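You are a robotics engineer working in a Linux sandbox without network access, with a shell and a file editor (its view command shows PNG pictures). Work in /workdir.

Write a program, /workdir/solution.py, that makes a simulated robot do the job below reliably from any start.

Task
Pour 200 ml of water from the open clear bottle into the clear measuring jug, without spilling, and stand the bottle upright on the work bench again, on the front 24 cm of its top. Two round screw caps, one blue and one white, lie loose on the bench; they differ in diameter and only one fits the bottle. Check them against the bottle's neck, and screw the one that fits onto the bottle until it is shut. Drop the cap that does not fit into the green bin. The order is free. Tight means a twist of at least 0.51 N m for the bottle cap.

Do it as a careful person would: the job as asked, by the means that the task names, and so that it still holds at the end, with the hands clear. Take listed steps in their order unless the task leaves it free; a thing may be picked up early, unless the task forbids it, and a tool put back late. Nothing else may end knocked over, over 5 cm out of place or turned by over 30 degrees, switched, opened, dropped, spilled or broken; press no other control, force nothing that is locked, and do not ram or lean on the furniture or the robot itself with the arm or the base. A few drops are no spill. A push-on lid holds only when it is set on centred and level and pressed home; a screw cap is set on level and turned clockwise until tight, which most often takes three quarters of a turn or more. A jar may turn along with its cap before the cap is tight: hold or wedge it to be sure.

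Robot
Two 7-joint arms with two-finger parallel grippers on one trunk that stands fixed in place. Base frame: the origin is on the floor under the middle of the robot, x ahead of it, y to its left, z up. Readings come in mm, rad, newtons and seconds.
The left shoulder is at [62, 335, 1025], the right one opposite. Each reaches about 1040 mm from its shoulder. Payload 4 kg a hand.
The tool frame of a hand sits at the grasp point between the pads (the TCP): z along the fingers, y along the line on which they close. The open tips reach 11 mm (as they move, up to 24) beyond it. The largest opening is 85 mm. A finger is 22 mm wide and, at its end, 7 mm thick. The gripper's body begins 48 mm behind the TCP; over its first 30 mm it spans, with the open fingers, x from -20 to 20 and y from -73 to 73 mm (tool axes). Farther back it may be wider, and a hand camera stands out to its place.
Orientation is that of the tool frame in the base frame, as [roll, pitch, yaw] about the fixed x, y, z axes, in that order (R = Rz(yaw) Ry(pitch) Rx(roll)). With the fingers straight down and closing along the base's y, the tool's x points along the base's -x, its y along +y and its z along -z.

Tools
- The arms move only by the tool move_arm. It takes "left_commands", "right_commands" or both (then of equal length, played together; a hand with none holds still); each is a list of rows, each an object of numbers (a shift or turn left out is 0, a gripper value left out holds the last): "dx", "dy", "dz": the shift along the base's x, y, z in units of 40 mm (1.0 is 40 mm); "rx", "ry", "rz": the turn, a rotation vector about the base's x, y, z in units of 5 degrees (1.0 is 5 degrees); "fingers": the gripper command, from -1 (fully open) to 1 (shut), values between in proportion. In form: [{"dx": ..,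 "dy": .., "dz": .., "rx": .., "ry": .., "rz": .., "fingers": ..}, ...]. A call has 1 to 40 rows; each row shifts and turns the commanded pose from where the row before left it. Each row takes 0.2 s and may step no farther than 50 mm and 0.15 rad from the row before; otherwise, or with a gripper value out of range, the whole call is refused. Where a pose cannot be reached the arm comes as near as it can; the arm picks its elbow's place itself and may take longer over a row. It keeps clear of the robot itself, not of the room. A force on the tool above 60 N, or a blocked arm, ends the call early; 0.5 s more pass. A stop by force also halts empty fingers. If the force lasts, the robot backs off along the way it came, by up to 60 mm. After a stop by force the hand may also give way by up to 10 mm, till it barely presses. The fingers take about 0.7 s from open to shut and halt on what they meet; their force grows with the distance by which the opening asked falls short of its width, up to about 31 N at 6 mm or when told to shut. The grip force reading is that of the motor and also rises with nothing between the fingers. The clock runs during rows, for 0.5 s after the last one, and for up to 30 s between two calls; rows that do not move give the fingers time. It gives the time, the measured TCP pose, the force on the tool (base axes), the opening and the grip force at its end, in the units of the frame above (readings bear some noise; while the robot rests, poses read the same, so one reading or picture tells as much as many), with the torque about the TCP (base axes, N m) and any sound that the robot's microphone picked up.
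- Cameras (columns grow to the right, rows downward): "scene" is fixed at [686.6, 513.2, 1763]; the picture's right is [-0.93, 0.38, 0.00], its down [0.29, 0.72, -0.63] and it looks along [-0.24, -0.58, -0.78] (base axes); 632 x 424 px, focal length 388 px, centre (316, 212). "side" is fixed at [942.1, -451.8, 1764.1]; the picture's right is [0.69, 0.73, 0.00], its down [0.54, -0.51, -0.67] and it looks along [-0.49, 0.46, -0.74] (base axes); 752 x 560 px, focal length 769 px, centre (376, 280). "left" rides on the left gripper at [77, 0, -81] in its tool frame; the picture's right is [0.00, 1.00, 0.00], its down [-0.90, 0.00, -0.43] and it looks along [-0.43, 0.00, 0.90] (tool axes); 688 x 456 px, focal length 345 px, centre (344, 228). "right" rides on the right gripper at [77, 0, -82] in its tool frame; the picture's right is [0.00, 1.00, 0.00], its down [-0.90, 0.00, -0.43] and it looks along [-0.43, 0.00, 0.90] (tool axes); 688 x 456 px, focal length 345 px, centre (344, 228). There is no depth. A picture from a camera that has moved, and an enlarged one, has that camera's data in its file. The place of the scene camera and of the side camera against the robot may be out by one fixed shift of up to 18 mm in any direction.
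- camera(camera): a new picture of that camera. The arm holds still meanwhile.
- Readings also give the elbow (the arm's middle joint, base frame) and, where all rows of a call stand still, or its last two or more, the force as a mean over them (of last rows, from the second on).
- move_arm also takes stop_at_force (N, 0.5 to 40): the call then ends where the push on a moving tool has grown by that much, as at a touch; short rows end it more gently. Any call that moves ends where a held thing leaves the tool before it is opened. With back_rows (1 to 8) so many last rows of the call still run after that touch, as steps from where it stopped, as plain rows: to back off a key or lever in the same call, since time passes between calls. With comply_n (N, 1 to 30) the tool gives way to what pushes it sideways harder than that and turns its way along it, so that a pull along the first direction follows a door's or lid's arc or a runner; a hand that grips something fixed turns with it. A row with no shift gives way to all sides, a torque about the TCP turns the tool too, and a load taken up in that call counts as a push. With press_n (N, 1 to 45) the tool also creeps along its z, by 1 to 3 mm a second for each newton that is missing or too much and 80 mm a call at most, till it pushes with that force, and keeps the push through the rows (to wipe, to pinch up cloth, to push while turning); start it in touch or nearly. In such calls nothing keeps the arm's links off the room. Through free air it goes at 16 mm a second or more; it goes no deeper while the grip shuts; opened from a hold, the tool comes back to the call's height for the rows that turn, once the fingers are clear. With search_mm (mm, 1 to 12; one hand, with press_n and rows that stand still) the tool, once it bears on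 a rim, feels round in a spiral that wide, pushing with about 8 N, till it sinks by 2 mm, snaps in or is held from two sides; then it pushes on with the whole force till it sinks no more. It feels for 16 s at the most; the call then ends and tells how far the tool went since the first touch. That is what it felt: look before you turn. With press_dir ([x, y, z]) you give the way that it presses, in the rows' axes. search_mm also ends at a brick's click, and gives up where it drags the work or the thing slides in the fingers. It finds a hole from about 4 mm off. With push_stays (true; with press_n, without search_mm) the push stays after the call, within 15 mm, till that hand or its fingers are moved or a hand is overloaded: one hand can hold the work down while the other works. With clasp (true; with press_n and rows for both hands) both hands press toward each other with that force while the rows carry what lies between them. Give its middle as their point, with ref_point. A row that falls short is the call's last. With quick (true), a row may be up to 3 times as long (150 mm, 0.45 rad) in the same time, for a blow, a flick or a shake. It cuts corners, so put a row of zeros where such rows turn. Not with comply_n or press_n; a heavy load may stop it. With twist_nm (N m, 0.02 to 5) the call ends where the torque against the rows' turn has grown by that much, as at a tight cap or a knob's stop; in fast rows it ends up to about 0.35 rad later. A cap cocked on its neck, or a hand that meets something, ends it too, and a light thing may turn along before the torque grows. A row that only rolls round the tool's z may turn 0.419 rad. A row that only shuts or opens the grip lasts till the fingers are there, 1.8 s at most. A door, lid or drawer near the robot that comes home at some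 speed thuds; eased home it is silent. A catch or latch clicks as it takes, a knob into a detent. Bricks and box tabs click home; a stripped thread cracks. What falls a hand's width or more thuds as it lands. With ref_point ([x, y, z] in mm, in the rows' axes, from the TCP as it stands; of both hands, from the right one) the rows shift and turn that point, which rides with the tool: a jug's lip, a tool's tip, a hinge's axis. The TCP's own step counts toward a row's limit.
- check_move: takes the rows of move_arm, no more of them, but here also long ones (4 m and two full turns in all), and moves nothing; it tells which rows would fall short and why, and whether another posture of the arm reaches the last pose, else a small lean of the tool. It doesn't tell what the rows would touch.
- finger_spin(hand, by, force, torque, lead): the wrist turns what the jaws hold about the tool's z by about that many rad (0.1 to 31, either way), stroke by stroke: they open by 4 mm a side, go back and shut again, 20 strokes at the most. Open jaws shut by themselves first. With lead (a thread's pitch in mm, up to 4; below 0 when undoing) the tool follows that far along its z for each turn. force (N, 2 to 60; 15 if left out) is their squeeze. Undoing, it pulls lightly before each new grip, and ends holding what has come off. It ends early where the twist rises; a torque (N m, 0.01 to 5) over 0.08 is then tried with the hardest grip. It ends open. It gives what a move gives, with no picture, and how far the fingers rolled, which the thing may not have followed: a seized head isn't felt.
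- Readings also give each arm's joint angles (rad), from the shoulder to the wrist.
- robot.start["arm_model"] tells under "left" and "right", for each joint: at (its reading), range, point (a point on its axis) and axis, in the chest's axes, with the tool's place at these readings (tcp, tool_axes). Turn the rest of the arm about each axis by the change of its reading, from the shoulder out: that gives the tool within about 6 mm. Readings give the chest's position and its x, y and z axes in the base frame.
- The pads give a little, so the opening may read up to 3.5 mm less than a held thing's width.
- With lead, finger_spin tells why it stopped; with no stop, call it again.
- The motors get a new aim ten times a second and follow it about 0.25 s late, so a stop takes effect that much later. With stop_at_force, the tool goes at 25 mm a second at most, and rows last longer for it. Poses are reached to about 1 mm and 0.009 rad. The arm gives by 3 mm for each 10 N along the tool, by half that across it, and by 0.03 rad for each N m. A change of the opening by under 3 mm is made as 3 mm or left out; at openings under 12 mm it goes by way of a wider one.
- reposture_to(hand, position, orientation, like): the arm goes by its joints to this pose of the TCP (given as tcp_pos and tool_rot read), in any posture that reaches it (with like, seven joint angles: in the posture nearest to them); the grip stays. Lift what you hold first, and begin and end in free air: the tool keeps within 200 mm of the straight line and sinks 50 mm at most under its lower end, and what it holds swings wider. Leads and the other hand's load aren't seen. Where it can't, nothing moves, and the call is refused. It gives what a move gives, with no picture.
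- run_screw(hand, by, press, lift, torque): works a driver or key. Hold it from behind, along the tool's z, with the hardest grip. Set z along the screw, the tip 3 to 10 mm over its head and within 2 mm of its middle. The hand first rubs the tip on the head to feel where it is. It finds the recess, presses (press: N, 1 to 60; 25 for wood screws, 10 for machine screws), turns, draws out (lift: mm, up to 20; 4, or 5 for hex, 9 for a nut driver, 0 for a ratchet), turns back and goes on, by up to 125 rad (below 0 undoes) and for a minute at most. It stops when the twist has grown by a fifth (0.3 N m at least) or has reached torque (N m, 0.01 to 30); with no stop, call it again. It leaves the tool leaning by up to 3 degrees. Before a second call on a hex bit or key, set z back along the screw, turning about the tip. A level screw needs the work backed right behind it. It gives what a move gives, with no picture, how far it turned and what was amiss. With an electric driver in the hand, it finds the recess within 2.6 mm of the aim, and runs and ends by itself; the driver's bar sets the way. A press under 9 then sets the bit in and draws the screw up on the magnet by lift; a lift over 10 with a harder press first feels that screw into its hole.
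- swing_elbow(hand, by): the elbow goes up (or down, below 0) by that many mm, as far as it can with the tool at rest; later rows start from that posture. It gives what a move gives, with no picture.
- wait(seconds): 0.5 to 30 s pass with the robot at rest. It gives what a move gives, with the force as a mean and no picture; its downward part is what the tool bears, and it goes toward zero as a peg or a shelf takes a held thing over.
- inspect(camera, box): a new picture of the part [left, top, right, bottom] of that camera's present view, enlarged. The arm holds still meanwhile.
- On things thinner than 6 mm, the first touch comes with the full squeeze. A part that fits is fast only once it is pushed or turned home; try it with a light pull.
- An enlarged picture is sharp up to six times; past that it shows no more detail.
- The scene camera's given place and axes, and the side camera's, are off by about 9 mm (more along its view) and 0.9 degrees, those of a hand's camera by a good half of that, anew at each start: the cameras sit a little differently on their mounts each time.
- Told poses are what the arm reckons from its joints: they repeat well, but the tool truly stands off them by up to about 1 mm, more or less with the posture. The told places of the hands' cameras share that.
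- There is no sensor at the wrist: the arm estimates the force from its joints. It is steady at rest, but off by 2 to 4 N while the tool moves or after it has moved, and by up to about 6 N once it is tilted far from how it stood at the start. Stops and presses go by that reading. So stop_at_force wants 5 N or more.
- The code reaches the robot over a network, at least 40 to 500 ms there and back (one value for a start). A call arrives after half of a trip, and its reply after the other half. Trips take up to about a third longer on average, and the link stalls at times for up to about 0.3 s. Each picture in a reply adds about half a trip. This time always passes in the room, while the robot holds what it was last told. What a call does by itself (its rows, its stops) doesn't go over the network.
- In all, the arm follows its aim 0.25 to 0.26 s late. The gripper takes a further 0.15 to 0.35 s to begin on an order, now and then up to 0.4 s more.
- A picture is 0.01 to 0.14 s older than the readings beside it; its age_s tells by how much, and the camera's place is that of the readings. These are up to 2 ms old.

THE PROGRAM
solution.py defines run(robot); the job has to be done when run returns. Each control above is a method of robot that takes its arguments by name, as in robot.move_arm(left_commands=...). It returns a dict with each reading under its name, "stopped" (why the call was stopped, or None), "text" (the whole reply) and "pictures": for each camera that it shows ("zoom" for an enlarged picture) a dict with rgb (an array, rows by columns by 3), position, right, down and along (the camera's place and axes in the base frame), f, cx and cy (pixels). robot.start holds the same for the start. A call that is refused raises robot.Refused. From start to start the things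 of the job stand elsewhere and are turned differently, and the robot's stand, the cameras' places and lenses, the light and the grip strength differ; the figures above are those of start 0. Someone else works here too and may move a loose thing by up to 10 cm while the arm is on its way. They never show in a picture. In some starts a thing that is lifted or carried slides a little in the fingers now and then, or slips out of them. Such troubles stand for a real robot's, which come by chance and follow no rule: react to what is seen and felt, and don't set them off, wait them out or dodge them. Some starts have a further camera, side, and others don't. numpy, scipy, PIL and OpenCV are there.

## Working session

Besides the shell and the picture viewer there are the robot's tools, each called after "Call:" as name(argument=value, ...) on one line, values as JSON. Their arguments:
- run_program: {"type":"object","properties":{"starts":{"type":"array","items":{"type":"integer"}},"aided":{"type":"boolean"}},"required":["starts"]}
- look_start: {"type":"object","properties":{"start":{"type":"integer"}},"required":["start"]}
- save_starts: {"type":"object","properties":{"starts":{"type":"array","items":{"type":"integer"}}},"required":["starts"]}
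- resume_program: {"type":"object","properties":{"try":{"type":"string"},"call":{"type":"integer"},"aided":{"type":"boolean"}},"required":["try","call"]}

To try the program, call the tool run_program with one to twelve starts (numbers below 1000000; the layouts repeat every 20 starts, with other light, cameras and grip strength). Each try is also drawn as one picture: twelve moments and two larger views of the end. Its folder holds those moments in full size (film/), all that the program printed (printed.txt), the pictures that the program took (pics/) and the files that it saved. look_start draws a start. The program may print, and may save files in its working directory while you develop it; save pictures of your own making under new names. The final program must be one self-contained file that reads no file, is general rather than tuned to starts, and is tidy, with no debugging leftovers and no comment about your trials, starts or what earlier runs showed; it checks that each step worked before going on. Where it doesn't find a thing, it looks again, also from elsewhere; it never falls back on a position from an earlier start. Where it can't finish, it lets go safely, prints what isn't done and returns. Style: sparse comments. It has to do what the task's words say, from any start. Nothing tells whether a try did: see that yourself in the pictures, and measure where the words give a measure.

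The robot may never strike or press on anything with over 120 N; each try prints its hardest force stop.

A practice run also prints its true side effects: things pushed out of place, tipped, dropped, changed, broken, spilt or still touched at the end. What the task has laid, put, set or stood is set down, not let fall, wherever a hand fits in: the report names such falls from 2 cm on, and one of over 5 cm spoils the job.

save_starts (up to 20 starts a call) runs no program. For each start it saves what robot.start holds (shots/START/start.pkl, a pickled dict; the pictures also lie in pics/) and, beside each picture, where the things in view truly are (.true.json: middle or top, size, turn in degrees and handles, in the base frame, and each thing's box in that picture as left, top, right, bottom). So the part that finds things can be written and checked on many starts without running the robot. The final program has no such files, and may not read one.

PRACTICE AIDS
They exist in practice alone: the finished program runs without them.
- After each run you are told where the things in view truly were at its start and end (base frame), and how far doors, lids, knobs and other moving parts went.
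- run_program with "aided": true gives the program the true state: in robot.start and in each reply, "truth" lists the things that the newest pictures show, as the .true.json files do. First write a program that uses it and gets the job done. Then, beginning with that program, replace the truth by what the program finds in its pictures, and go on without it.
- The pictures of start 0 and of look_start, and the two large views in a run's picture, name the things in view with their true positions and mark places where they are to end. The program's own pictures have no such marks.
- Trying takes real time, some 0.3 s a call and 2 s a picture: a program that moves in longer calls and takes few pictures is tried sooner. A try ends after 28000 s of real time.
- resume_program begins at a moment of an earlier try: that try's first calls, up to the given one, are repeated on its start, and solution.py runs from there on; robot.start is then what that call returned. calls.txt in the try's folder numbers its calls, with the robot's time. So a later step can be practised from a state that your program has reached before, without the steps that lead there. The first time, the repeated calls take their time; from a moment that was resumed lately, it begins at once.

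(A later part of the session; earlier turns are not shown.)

```bash
cd /workdir && cmp solution.py old/final_v3.py && wc -l solution.py; cd /workdir/tmp && cat chk.py | head -80; python3 chk.py 026 2115:517,-185,120; ls /workdir/runs | tail -15
```

```text
1392 solution.py
"""chk.py RUN [start:x,y,yaw ...]: last close-up of the jug with circles at 125, 200 and 250 ml."""
from lg3 import *
def pic(f):
    d=json.load(open(f.replace('.png','.json'))); d['rgb']=np.array(Image.open(f).convert('RGB')); return View(d,camera_pose(d))
moved={int(a.split(':')[0]):[float(x) for x in a.split(':')[1].split(',')] for a in sys.argv[2:]}
ims=[]
for run in sorted(glob.glob(f'/workdir/runs/{sys.argv[1]}_start*'), key=lambda r:int(r.split('start')[1])):
    k=int(run.split('start')[1]); z=sorted(glob.glob(run+'/pics/*zoom.png'), key=lambda f:int(os.path.basename(f).split('_')[0]))
    if not z: print(k,'no close-up'); continue
    last=pic(z[-1]); first=next(v for v in map(pic,z) if norm(v.eye.p-last.eye.p)<1 and abs(v.f-last.f)<1)
    foot=foot_of(truth(k),'jug') if k not in moved else np.r_[moved[k][:2],880]-14.5*toward(moved[k][2])
    g=max((Gauge(first,foot+dz*UP) for dz in (-9,-6,-3,0,3,6,9)),key=lambda g:g.fit)
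    L=np.arange(4,80,.05); ml=millilitres(L)
    cs=[g.foot+circle(jug_radius(np.interp(m,ml,L))-d,np.interp(m,ml,L),28) for m,d in ((125,0),(200,JUG_WALL),(250,0))]
    print(k,round(g.fit,2),g.foot-foot,round(g.read(last)),open(run+'/printed.txt').read().splitlines()[1:])
    a=np.array(draw(last,cs,1,flip=True,col=(0,0,255))); cv2.putText(a,str(k),(5,25),0,.9,(255,255,0),2); ims.append(Image.fromarray(a))
mont(ims,'/workdir/tmp/m1.png',3)
2010 0.63 [ 2.15 -1.9   0.83] 204 ['Poured 203 ml.', 'The job is done.']
2031 0.54 [6.84 1.63 1.94] 199 ['Poured 199 ml.', 'The job is done.']
2052 0.64 [6.21 6.55 0.55] 212 ['Trouble: the bottle has slipped out of the hand.', 'Trouble: the bottle has slipped out of the hand.', 'Poured 211 ml.', 'The job is done.']
2073 0.59 [-2.   -9.25 -0.8 ] 205 ['Poured 207 ml.', 'The job is done.']
2094 0.69 [0.15 1.15 1.08] 200 ['Poured 200 ml.', 'The job is done.']
2115 0.61 [0.31 0.76 6.07] 210 ['Trouble: the jug is not seen where it was.', 'Poured 206 ml.', 'The job is done.']
2136 0.47 [-7.57  5.33 -2.41] 197 ['Poured 200 ml.', 'The job is done.']
2157 0.66 [11.18  5.99  0.46] 212 ['Poured 211 ml.', 'The job is done.']
2178 0.59 [ 0.4  -8.3   6.46] 196 ['Poured 199 ml.', 'The job is done.']
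2199 0.59 [ 1.25  5.9  -6.5 ] 204 ['Poured 201 ml.', 'The job is done.']
024_start1189
025_start40
025_start43
025_start46
025_start49
026_start2010
026_start2031
026_start2052
026_start2073
026_start2094
026_start2115
026_start2136
026_start2157
026_start2178
026_start2199
```

View /workdir/tmp/m1.png

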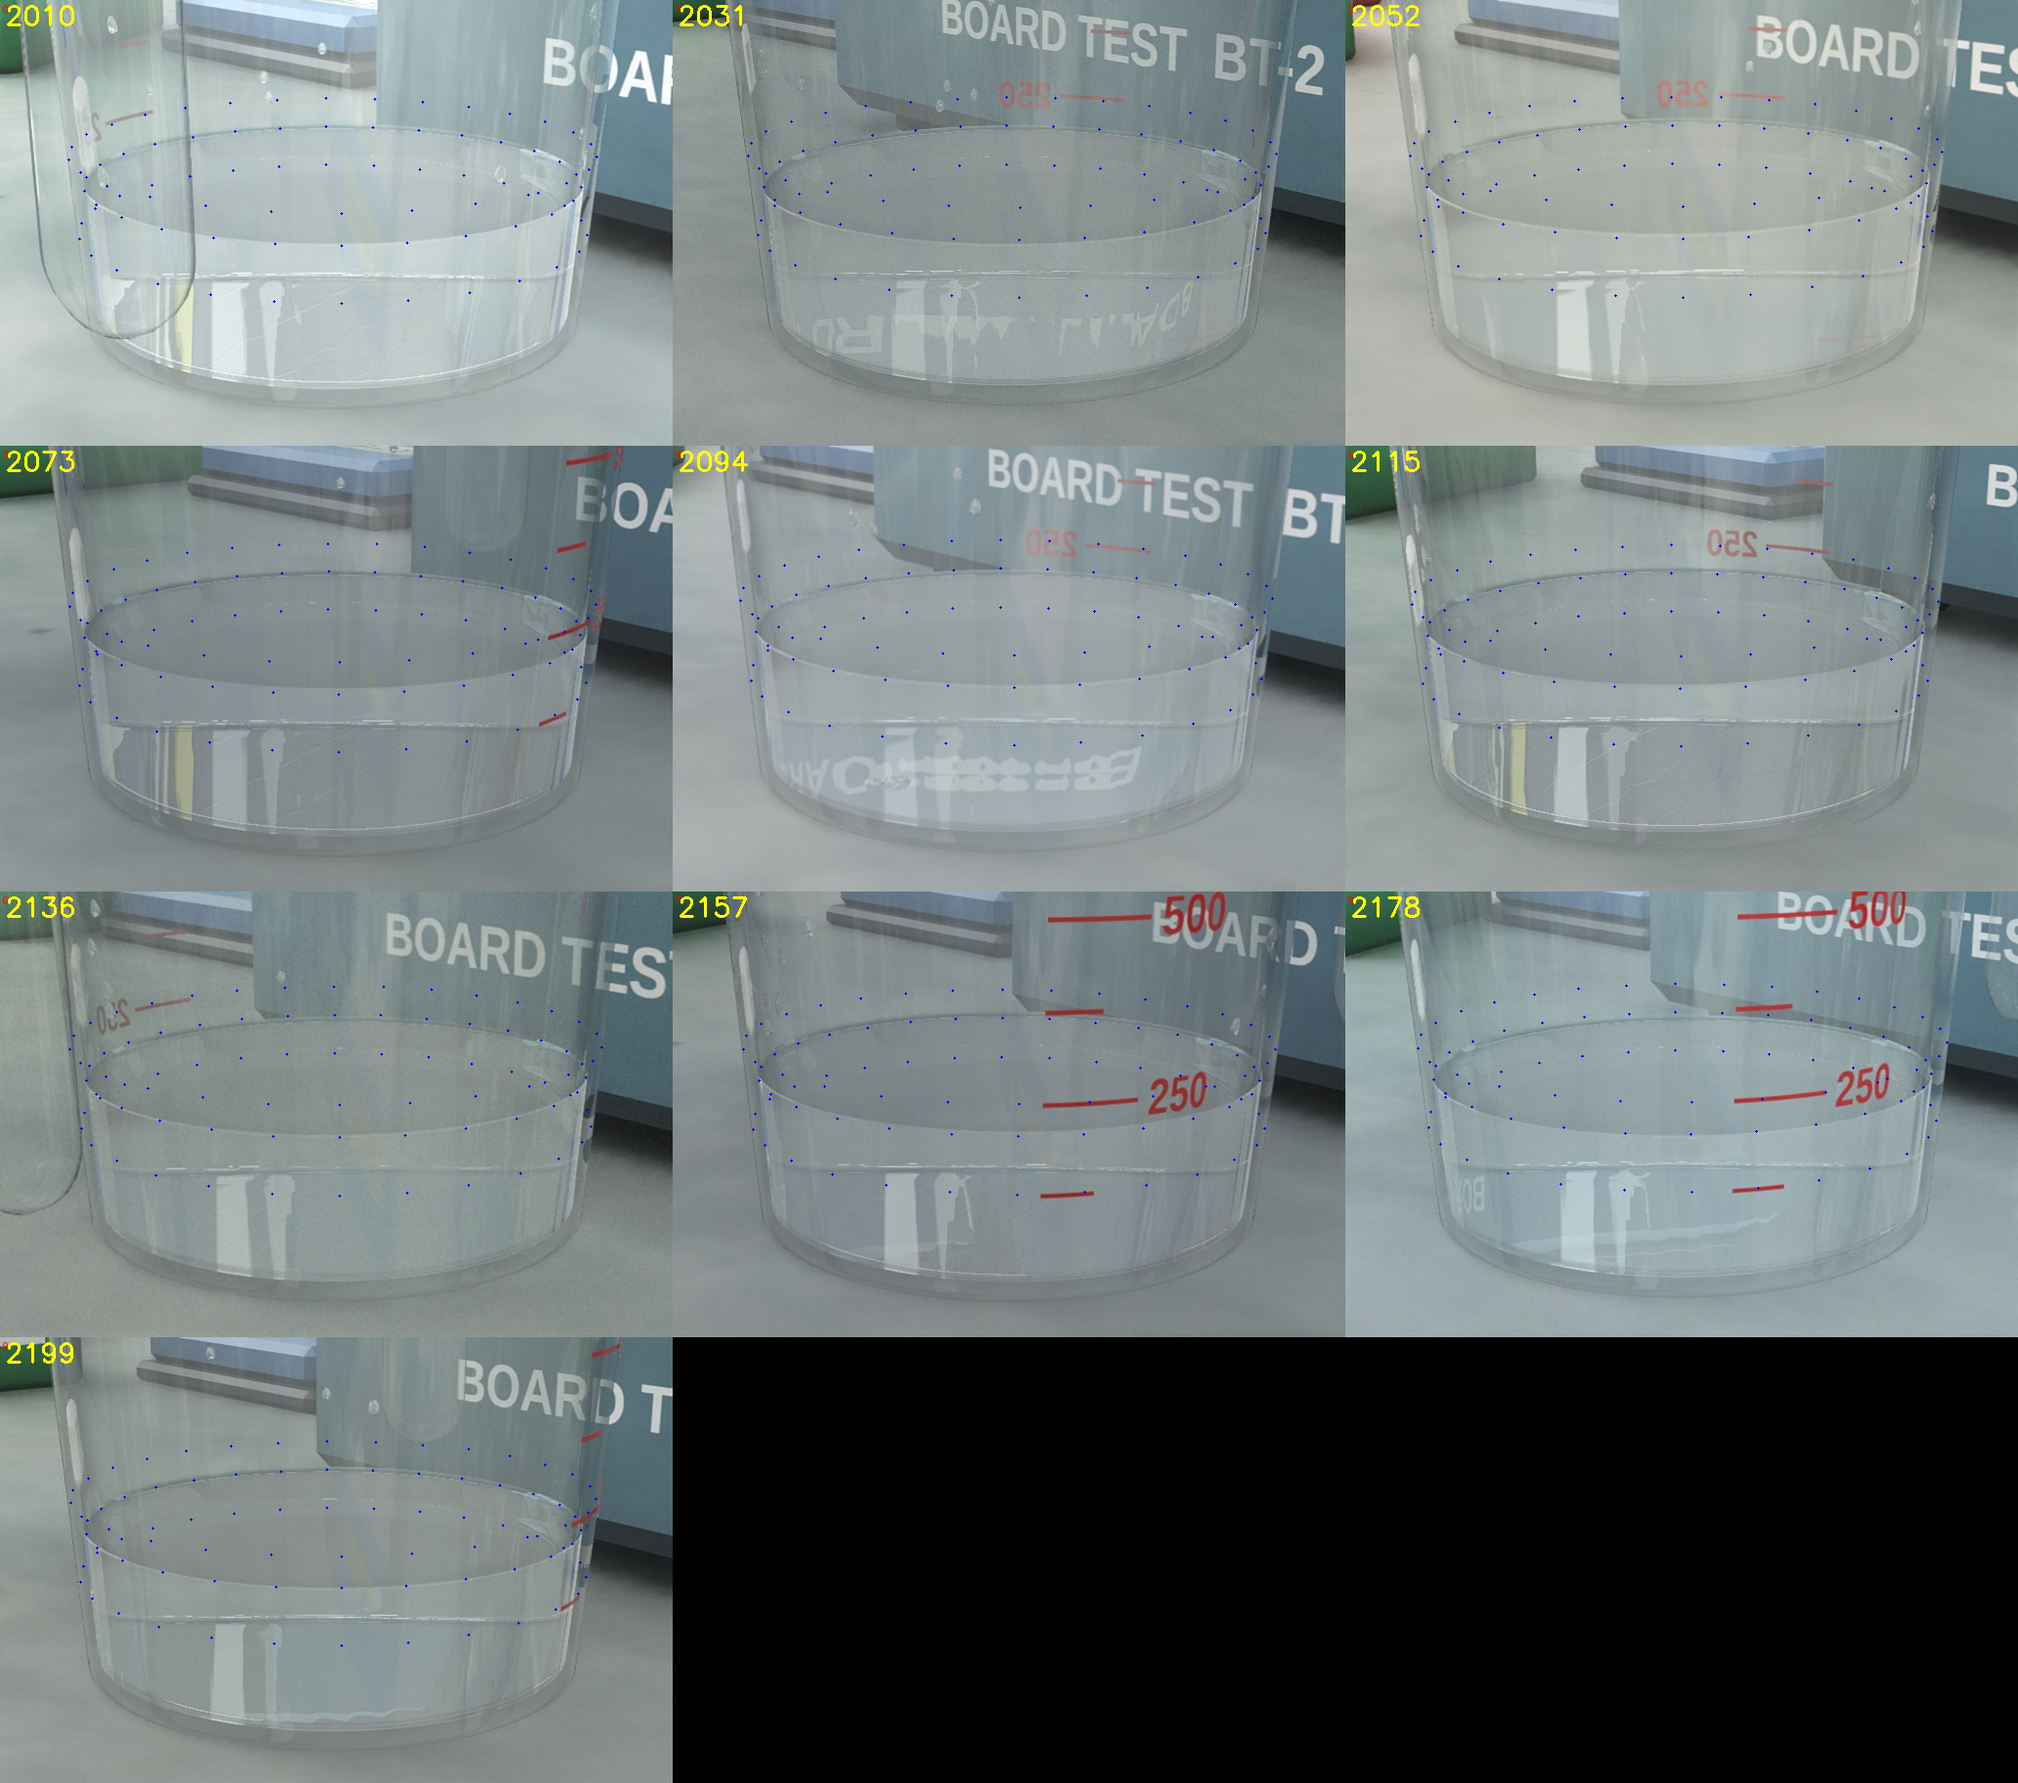

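View /workdir/runs/026_start2052/film.png

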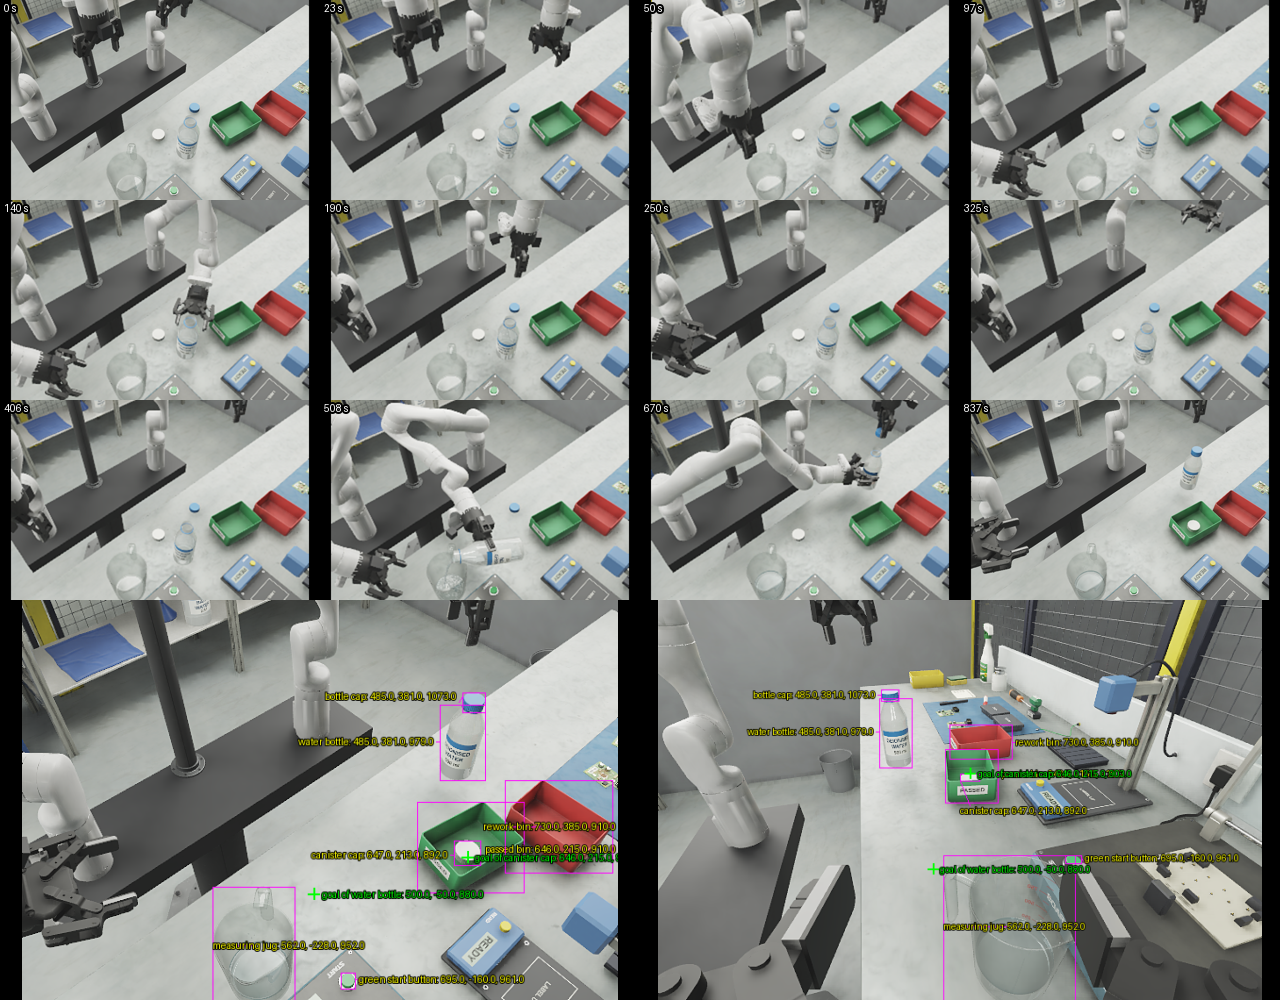

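```bash
cd /workdir && sed -n 1,480p solution.py
```

```text
"""Pours 200 ml into the jug, stands the bottle, screws on the cap that fits and bins the other."""
import itertools
from collections import namedtuple
from functools import cached_property

import cv2
import numpy as np
from scipy.ndimage import gaussian_filter1d
from scipy.optimize import least_squares
from scipy.spatial.transform import Rotation as Rot

UP = np.array([0.0, 0.0, 1.0])
LEFT = np.array([0.0, 1.0, 0.0])
FLAT = np.array([1.0, 1.0, 0.0])

WANTED_ML = 200
TIGHT_NM = 0.75
FRONT_STRIP = 240

# Sizes in mm.
BOTTLE_R, BOTTLE_H, NECK_R, SEAT_Z, GRIP_Z = 36, 198, 18, 188, 96
COLLAR_R, COLLAR_BAND, COLLAR_Z = 21, 3.6, 180.5
BOTTLE_OUTLINE = (0, 133, 177, BOTTLE_H + 6), (BOTTLE_R, BOTTLE_R, COLLAR_R, COLLAR_R)
JUG_H, JUG_FOOT_R, JUG_RIM_R, JUG_WALL, JUG_FLOOR = 145, 50, 60, 2.2, 4
CAP_H = 16
BIN_HALF, BIN_H = np.array([80, 57.5]), 60


class Trouble(Exception):
    thing = None


class Hopeless(Trouble):
    """Trying again would not help."""


class Missing(Trouble):
    def __init__(self, thing):
        super().__init__(f'the {thing.name} is not seen where it was')
        self.thing = thing


def norm(v):
    return np.linalg.norm(v, axis=-1)


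def unit(v):
    return v / np.maximum(norm(v), 1e-9)[..., None]


def rotv(v):
    return Rot.from_rotvec(v).as_matrix()


def logv(R):
    return Rot.from_matrix(R).as_rotvec()


def toward(heading):
    a = np.radians(heading)
    return np.stack([np.cos(a), np.sin(a), 0 * a], -1)


def bearing(v):
    return np.degrees(np.arctan2(v[1], v[0]))


def turned(degrees, axis=UP):
    return rotv(np.radians(degrees) * axis)


def aim(heading, dip, roll=0):
    """Tool axes with the fingers toward a heading and dipped below level; at roll 0 the camera is on top."""
    z = toward(heading) * np.cos(np.radians(dip)) - UP * np.sin(np.radians(dip))
    y = toward(heading - 90)
    return turned(roll, z) @ np.column_stack([np.cross(y, z), y, z])


def circle(r, z, n=48):
    return r * toward(np.arange(n) * 360 / n) + z * UP


def grid(*axes):
    return np.stack(np.meshgrid(*axes, indexing='ij'), -1)


def span(half, step):
    return np.arange(-round(half / step), round(half / step) + 1) * step


def jug_radius(z):
    return JUG_FOOT_R + (JUG_RIM_R - JUG_FOOT_R) * z / JUG_H


class Pose(namedtuple('Pose', 'p R')):
    def __matmul__(self, other):
        return Pose(self.place(other.p), self.R @ other.R)

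    @property
    def inverse(self):
        return Pose(-self.p @ self.R, self.R.T)

    def place(self, points):
        return self.p + points @ self.R.T

    def shifted(self, by):
        return Pose(self.p + by, self.R)

    def back(self, mm):
        return self.shifted(-mm * self.R[:, 2])

    def step_to(self, other):
        return other.p - self.p, logv(other.R @ self.R.T)

    def line_to(self, other, mm):
        """Even steps of at most mm that end at the other pose."""
        shift, turn = self.step_to(other)
        count = int(norm(shift) / mm) + 1
        return [Pose(self.p + shift * k / count, rotv(turn * k / count) @ self.R) for k in range(1, count + 1)]


# ---------------------------------------------------------------- pictures

def sample(image, uv):
    """The image's values at these pixels; zero outside it."""
    flat = uv.reshape(-1, 2).astype(np.float32)
    padded = np.resize(flat, (len(flat) // 1024 + 1, 1024, 2))
    out = cv2.remap(image, padded, None, cv2.INTER_LINEAR)
    return out.reshape(-1, *image.shape[2:])[:len(flat)].reshape(uv.shape[:-1] + image.shape[2:])


def blur(image, sigma):
    return cv2.GaussianBlur(np.float32(image), (0, 0), sigma)


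def camera_pose(picture):
    axes = np.column_stack([picture['right'], picture['down'], picture['along']])
    return Pose(np.array(picture['position'], float), Rot.from_matrix(axes).as_matrix())


class View:
    """A picture with its lens and the pose of its camera."""

    def __init__(self, picture, eye):
        self.picture, self.eye = picture, eye
        self.f, self.centre = picture['f'], np.array([picture['cx'], picture['cy']]) - 0.5
        self.size = np.array(picture['rgb'].shape[1::-1])

    @property
    def rgb(self):
        return np.float32(self.picture['rgb'])

    def within(self, frame):
        return View(self.picture, frame.inverse @ self.eye)

    def project(self, P):
        q = (P - self.eye.p) @ self.eye.R
        return self.centre + self.f * q[..., :2] / np.maximum(q[..., 2:], 1e-3)

    def shows(self, P):
        uv = self.project(P)
        return ((uv > 1) & (uv < self.size - 2)).all(-1)

    def shows_lit(self, P):
        """Whether the points are in the picture and not behind anything as dark as the fingers."""
        return sample(self.rgb, self.project(P)).max(-1) > 85

    def box_round(self, P):
        uv = self.project(P)
        return np.r_[np.maximum(uv.min(0) - 6, 0), np.minimum(uv.max(0) + 6, self.size)]

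    @cached_property
    def grain(self):
        """Direction of the edge at each pixel, as a doubled angle; faint edges count almost like strong ones."""
        smooth = blur(np.log(self.rgb + 12), 0.9)
        gy, gx = np.gradient(smooth, axis=(0, 1))
        power = (gx * gx + gy * gy).sum(2)
        field = np.dstack([(gx * gx - gy * gy).sum(2), (2 * gx * gy).sum(2)])
        return blur(field / (power + max(4 * np.percentile(power, 30), 6e-5))[..., None], 1.0)

    def tint(self, channel, others):
        rgb = self.rgb
        own, rest, light = rgb[..., channel], rgb[..., others].max(2), rgb.sum(2)
        tint = blur((own - rest) / (own + rest + 20), 0.7)
        return tint - np.median(tint[light >= np.percentile(light, 60)])

    @cached_property
    def blue(self):
        return np.clip(self.tint(2, [0]) / 0.15, 0, 1)

    @cached_property
    def green(self):
        return np.clip(self.tint(1, [0, 2]) / 0.06 - 0.7, 0, 1)

    @cached_property
    def white(self):
        return np.log(self.rgb.min(2) + 12) / 0.16 - 4 * self.blue

    def along(self, curve):
        """How well edges run along a curve [..., point, 3], at each of its points, from -1 to 1."""
        uv = self.project(curve)
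        tx, ty = np.moveaxis(unit(np.gradient(uv, axis=-2)), -1, 0)
        field = sample(self.grain, uv)
        return field[..., 0] * (ty * ty - tx * tx) - field[..., 1] * 2 * tx * ty

    def edges_near(self, image, P, across, reach):
        """Steepest rise of the image within reach (px) of each point: its pixel, the way across, its slope."""
        uv = self.project(P)
        t = unit(self.project(P + 0.1 * across[0]) - uv)
        n = t[:, ::-1] * [1, -1]
        n *= np.sign(((self.project(P + 0.1 * across[1]) - uv) * n).sum(1))[:, None]
        steps = span(reach, 0.1)
        q = uv[:, None] + n[:, None] * steps[:, None]
        rise = sample(image, q + 0.8 * n[:, None]) - sample(image, q - 0.8 * n[:, None])
        rise = rise if rise.ndim == 2 else norm(rise)
        top = np.maximum(rise - 0.8 * rise.max(1, keepdims=True), 1e-9)
        return uv + n * (top @ steps / top.sum(1))[:, None], n, rise.max(1) * self.shows(P)


def pad_edges():
    """Points on the edges of the open finger pads (tool axes), with the way along and toward the bright side."""
    lines = [((-11, 42.6, -18), (-11, 42.6, 6), (-1, 0, 0)), ((-7, 42.6, 11), (7, 42.6, 11), (0, 0, 1)),
             ((11, 45, 7.47), (11, 48, 7.47), (0, 0, 1)), ((11, 44, -24), (11, 44, 5), (0, 1, 0)),
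             ((11, 45, -26.44), (11, 48, -26.44), (0, 0, 1)), ((11, 49.07, -24), (11, 49.07, -8), (0, -1, 0))]
    rows = [(P, unit(b - a), bright) for a, b, bright in np.array(lines)
            for P in np.linspace(a, b, max(5, int(norm(b - a) / 1.5)))]
    return np.moveaxis(np.concatenate([rows, np.multiply(rows, [1, -1, 1])]), 1, 0)


def mount_error(views, mount):
    """How a hand camera sits off its told mount, from the open finger pads that all its pictures show."""
    view = View(dict(views[0].picture, rgb=np.mean([v.rgb for v in views], 0)), mount)
    grey = view.rgb.mean(2)
    P, *across = pad_edges()
    n = view.edges_near(grey, P, across, 1)[1]

    def contrast(shifts):
        uv, soft = view.project(P - (shifts @ mount.R.T)[:, None]), blur(grey, 1.5)
        return np.clip(sample(soft, uv + 1.5 * n) - sample(soft, uv - 1.5 * n), -15, 15).sum(1)

    def moved(x):
        view.eye = mount @ Pose(x[:3], rotv(x[3:6]))
        return view

    def misses(x):
        off = ((moved(x).project(P) - seen) * n).sum(1) + x[6] * np.clip(slope / 30, 0, 1)
        return np.r_[off * np.clip(slope / 8, 0, 1), x[3:6] / 0.03, x[6]]

    x = np.r_[best_of(contrast, grid(span(12, 0.8), span(12, 0.8), span(18, 1.2)))[0], 0, 0, 0, 0]
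    for reach in (4, 2.5, 2, 2):
        seen, n, slope = moved(x).edges_near(blur(grey, 0.7), P, across, reach)
        x = least_squares(misses, x, loss='cauchy', f_scale=0.25, x_scale=[1] * 3 + [0.01] * 3 + [1]).x
    if np.median(abs(misses(x))) > 0.5:
        raise Trouble('a hand camera does not show the fingers where they should be')
    return Pose(x[:3], rotv(x[3:6]))


def outline_score(views, curves):
    return sum(v.along(curves).mean(-1) for v in views)


def best_of(score, points):
    """The point with the highest score, and that score."""
    points = points.reshape(-1, 3)
    scores = np.concatenate([score(part) for part in np.array_split(points, len(points) // 2000 + 1)])
    return points[scores.argmax()], scores.max()


def climb(score, point, steps):
    """Refines a point on ever finer grids; returns it with its score."""
    for scale in (1, 0.4, 0.16):
        point, top = best_of(score, point + scale * grid(*[span(3, 1) * step if step else [0] for step in steps]))
    return point, top


def area(centre, half, step):
    half = np.broadcast_to(half, 2)
    return centre + grid(span(half[0], step), span(half[1], step), [0]).reshape(-1, 3)


def fit_disc(views, top, r, free):
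    """Fits a circle [x, y, z, r, tilt about x, about y] to the edges near it; free lists what may change."""
    x = np.r_[top, r, 0, 0]
    out = circle(1, 0, 72)

    def misses(values):
        x[free] = values
        rim = Pose(x[:3], rotv([*x[4:], 0])).place(x[3] * out)
        return np.concatenate([((v.project(rim) - uv) * n).sum(1) * np.clip(slope / 12, 0, 1)
                               for v, (uv, n, slope) in zip(views, seen)])

    for reach in (2.5, 1.2, 0.8):
        rim = Pose(x[:3], rotv([*x[4:], 0])).place(x[3] * out)
        seen = [v.edges_near(blur(v.rgb, 0.7), rim, (np.cross(UP, out), out),
                             max(reach * v.f / norm(v.eye.p - x[:3]), 1.5)) for v in views]
        x[free] = least_squares(misses, x[free], loss='cauchy', f_scale=0.4, x_scale='jac').x
    return Pose(x[:3], rotv([*x[4:], 0])), x[3]


# ---------------------------------------------------------------- the things on the bench

class Thing:
    """Something that stands on the bench with its foot there.

    MARKS are the points that a picture taken from over EYE_HEIGHT must show, LEAST is the lowest score
    of a picture that does, and POSTS make up the body: (offset along the yaw, heights, radii).
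    """

    EYE_HEIGHT = 0
    foot, yaw = None, 0.0

    def __init__(self, name):
        self.name = name

    def gap(self, P):
        gaps = []
        for offset, heights, radii in self.POSTS:
            q = P - self.foot - offset * toward(self.yaw)
            gaps.append(corner_gap(norm(q[..., :2]) - np.interp(q[..., 2], heights, radii), q[..., 2] - heights[-1]))
        return np.min(gaps, 0)

    def marks(self):
        return Pose(self.foot, turned(self.yaw)).place(self.MARKS)

    def refine(self, views, foot):
        return climb(lambda feet: self.score(views, feet), foot, (1.5, 1.5, 0))

    def likeliest(self, views, places):
        return self.refine(views, best_of(lambda feet: self.score(views, feet), places)[0])

    def accept(self, views, foot, score):
        showing = sum(v.shows_lit(foot + self.MARKS).mean() for v in views)
        if score < self.LEAST * max(showing, len(views) / 2, 2):
            return False
        self.foot = foot
        return True

    def stays(self, views):
        return self.accept(views, *self.refine(views, self.foot))

    def search(self, views, places):
        """Moves the thing to the place where the views show it best, if they show it at all."""
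        return self.accept(views, *self.likeliest(views, places))


def corner_gap(a, b):
    return np.hypot(np.maximum(a, 0), np.maximum(b, 0)) + np.minimum(np.maximum(a, b), 0)


class Bottle(Thing):
    """It is told by the thin blue collar under its neck, or by the cap once that is on."""

    POSTS = [(0, *BOTTLE_OUTLINE)]
    MARKS = circle(COLLAR_R - COLLAR_BAND / 2, COLLAR_Z, 24)
    SKIN = np.concatenate([circle(np.interp(z, *BOTTLE_OUTLINE), z, 16) for z in np.linspace(0, BOTTLE_H, 16)])
    LEAST, EYE_HEIGHT = 0.17, COLLAR_Z + 10
    width, cap = 2 * BOTTLE_R, None

    def score(self, views, feet):
        if self.cap:
            return self.cap.score(views, feet + SEAT_Z * UP)
        return self.collar_score(views, feet[:, None] + self.MARKS)

    def slide(self, view):
        """How far the held bottle has slid down between the pads, from a view in the bottle's own frame."""
        foot, score = best_of(lambda feet: self.score([view], feet), grid(span(8, 1), [0], np.arange(-60, 4.0)))
        return foot * UP * (score > self.LEAST)

    def collar_radius(self, views):
        radii = np.arange(14, 28, 0.1)
        rings = self.foot + np.array([circle(r - COLLAR_BAND / 2, COLLAR_Z, 24) for r in radii])
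        return radii[gaussian_filter1d(self.collar_score(views, rings), 6).argmax()]

    @staticmethod
    def collar_score(views, ring):
        total = 0
        for v in views:
            uv = v.project(ring)
            across = unit(np.gradient(uv, axis=-2))[..., ::-1] * [1, -1] * (v.f / norm(ring - v.eye.p))[..., None]
            blue = [sample(v.blue, uv + across * mm) for mm in (-5.5, -0.7, 0.7, 5.5)]
            total = total + np.maximum((blue[1] + blue[2]) / 2 - np.maximum(blue[0], blue[3]), -0.2).mean(-1)
        return total


class Jug(Thing):
    """Its yaw points to the handle."""

    POSTS = [(0, (0, JUG_H), (JUG_FOOT_R, JUG_RIM_R)), (-54, (110, JUG_H), (5, 19)),
             (70, (0, 140), (15, 15)), (90, (0, 140), (15, 15))]
    MARKS = np.concatenate([circle(JUG_RIM_R, JUG_H, 16), circle(JUG_FOOT_R, 0, 16)])
    LEAST = 0.28

    def score(self, views, feet):
        rim = outline_score(views, feet[:, None] + circle(JUG_RIM_R - 1, JUG_H, 32))
        floor = outline_score(views, feet[:, None] + circle(jug_radius(JUG_FLOOR) - JUG_WALL, JUG_FLOOR, 32))
        heights = np.linspace(10, JUG_H - 10, 8)[:, None]
        flanks = 0
        for v, sign in itertools.product(views, (1, -1)):
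            to_eye = (v.eye.p - feet) * FLAT
            cos = (jug_radius(v.eye.p[2] - feet[:, 2]) / norm(to_eye))[:, None]
            out = unit(to_eye) * cos + sign * np.cross(UP, unit(to_eye)) * np.sqrt(np.maximum(1 - cos ** 2, 0))
            line = feet[:, None] + out[:, None] * jug_radius(heights) + heights * UP
            flanks = flanks + v.along(line).mean(-1) * (cos[:, 0] < 0.9)
        return (rim + floor + flanks / 2) / 3

    def search(self, views, places):
        if not super().search(views, places):
            return False
        handle_and_spout = [((64, 10, 133), (86, 10, 133)), ((95, 10, 45), (95, 10, 120)),
                            ((-54, 24, JUG_H), (-68, 7, JUG_H))]
        lines = np.array([np.linspace(*ends, 8) * [1, side, 1] for ends in handle_and_spout for side in (1, -1)])
        self.yaw = max(range(0, 360, 2), key=lambda yaw: outline_score(views, self.foot + lines @ turned(yaw).T).sum())
        return True


class Cap(Thing):
    POSTS = [(0, (0, CAP_H), (25, 25))]
    MARKS = circle(24, CAP_H, 16)
    SKIN = circle(24, 0, 16)
    LEAST = 0.38

    def __init__(self, colour, shade):
        """Shade allows for the dimmer inside of a cap that lies open side up."""
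        super().__init__(colour + ' cap')
        self.colour, self.shade, self.radii = colour, shade, (20.5, 23.5)
        self.width = self.wheel = None

    def score(self, views, feet):
        top = feet[:, None] + CAP_H * UP
        total = 0
        for v in views:
            inside, outside = (np.sort(sample(getattr(v, self.colour), v.project(top + circle(r, 0, 12))))
                               for r in (14, 34))
            rim = np.max([v.along(top + circle(r, 0, 24)).mean(-1) for r in self.radii], 0)
            total = total + rim * np.clip(2 * (inside[:, 2] + self.shade - outside[:, 6]), 0, 1)
        return total

    def search(self, views, places):
        """A cap that was seen lying flat before may have fallen since and stand on its edge."""
        flat, wheel = self.likeliest(views, places), Wheel(self)
        upright = wheel.likeliest(views, places) if self.width else flat
        if upright[1] > flat[1] and wheel.accept(views, *upright):
            self.wheel, self.foot = wheel, wheel.foot
        elif self.accept(views, *flat):
            self.wheel = None
        else:
            return False
        return True

    def measure(self, views):
        """Measures the cap's width and returns the height of what it lies on."""
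        top, r = fit_disc(views, self.foot + CAP_H * UP, 22, [0, 1, 2, 3])
        self.radii, self.width = (r,), 2 * r + 0.6
        return top.p[2] - CAP_H

    @staticmethod
    def grasp(lean):
        """The tool's pose in the cap's own frame, leaning by so many degrees, the fingertips just off the bench."""
        tilt = np.radians(abs(lean))
        return Pose((3 + 8.8 * np.cos(tilt) + 11 * np.sin(tilt)) * UP, aim(0, 90 - lean)).back(14)

    def slide(self, view):
        """How far the held cap has slid between the pads, from a view in the cap's own frame."""
        near = (self.radii[0] - 0.3) * toward(span(48, 4))
        arcs = np.array([near, CAP_H * UP + near, CAP_H * UP - near])

        def score(feet):
            return view.along(feet[:, None, None] + arcs).mean((1, 2))

        return climb(score, best_of(score, grid(span(10, 0.4), [0], span(12, 0.4)))[0], (0.3, 0, 0.3))[0]

    def open_side_up(self, view):
        """Whether a view in the cap's own frame shows a light rim, a darker wall and the edge of a floor inside."""
        r, far = self.radii[0], toward(180 + span(48, 4))
        arcs = np.arange(r - 5, r, 0.5)[:, None, None] * far + CAP_H * UP
        light = sample(view.rgb.sum(2) + 30, view.project(arcs)).mean(1)
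        floor = max(view.along((r - 2) * far + z * UP).mean() for z in range(6))
        return light.max() > 1.3 * light[0] and floor > 0.45
```

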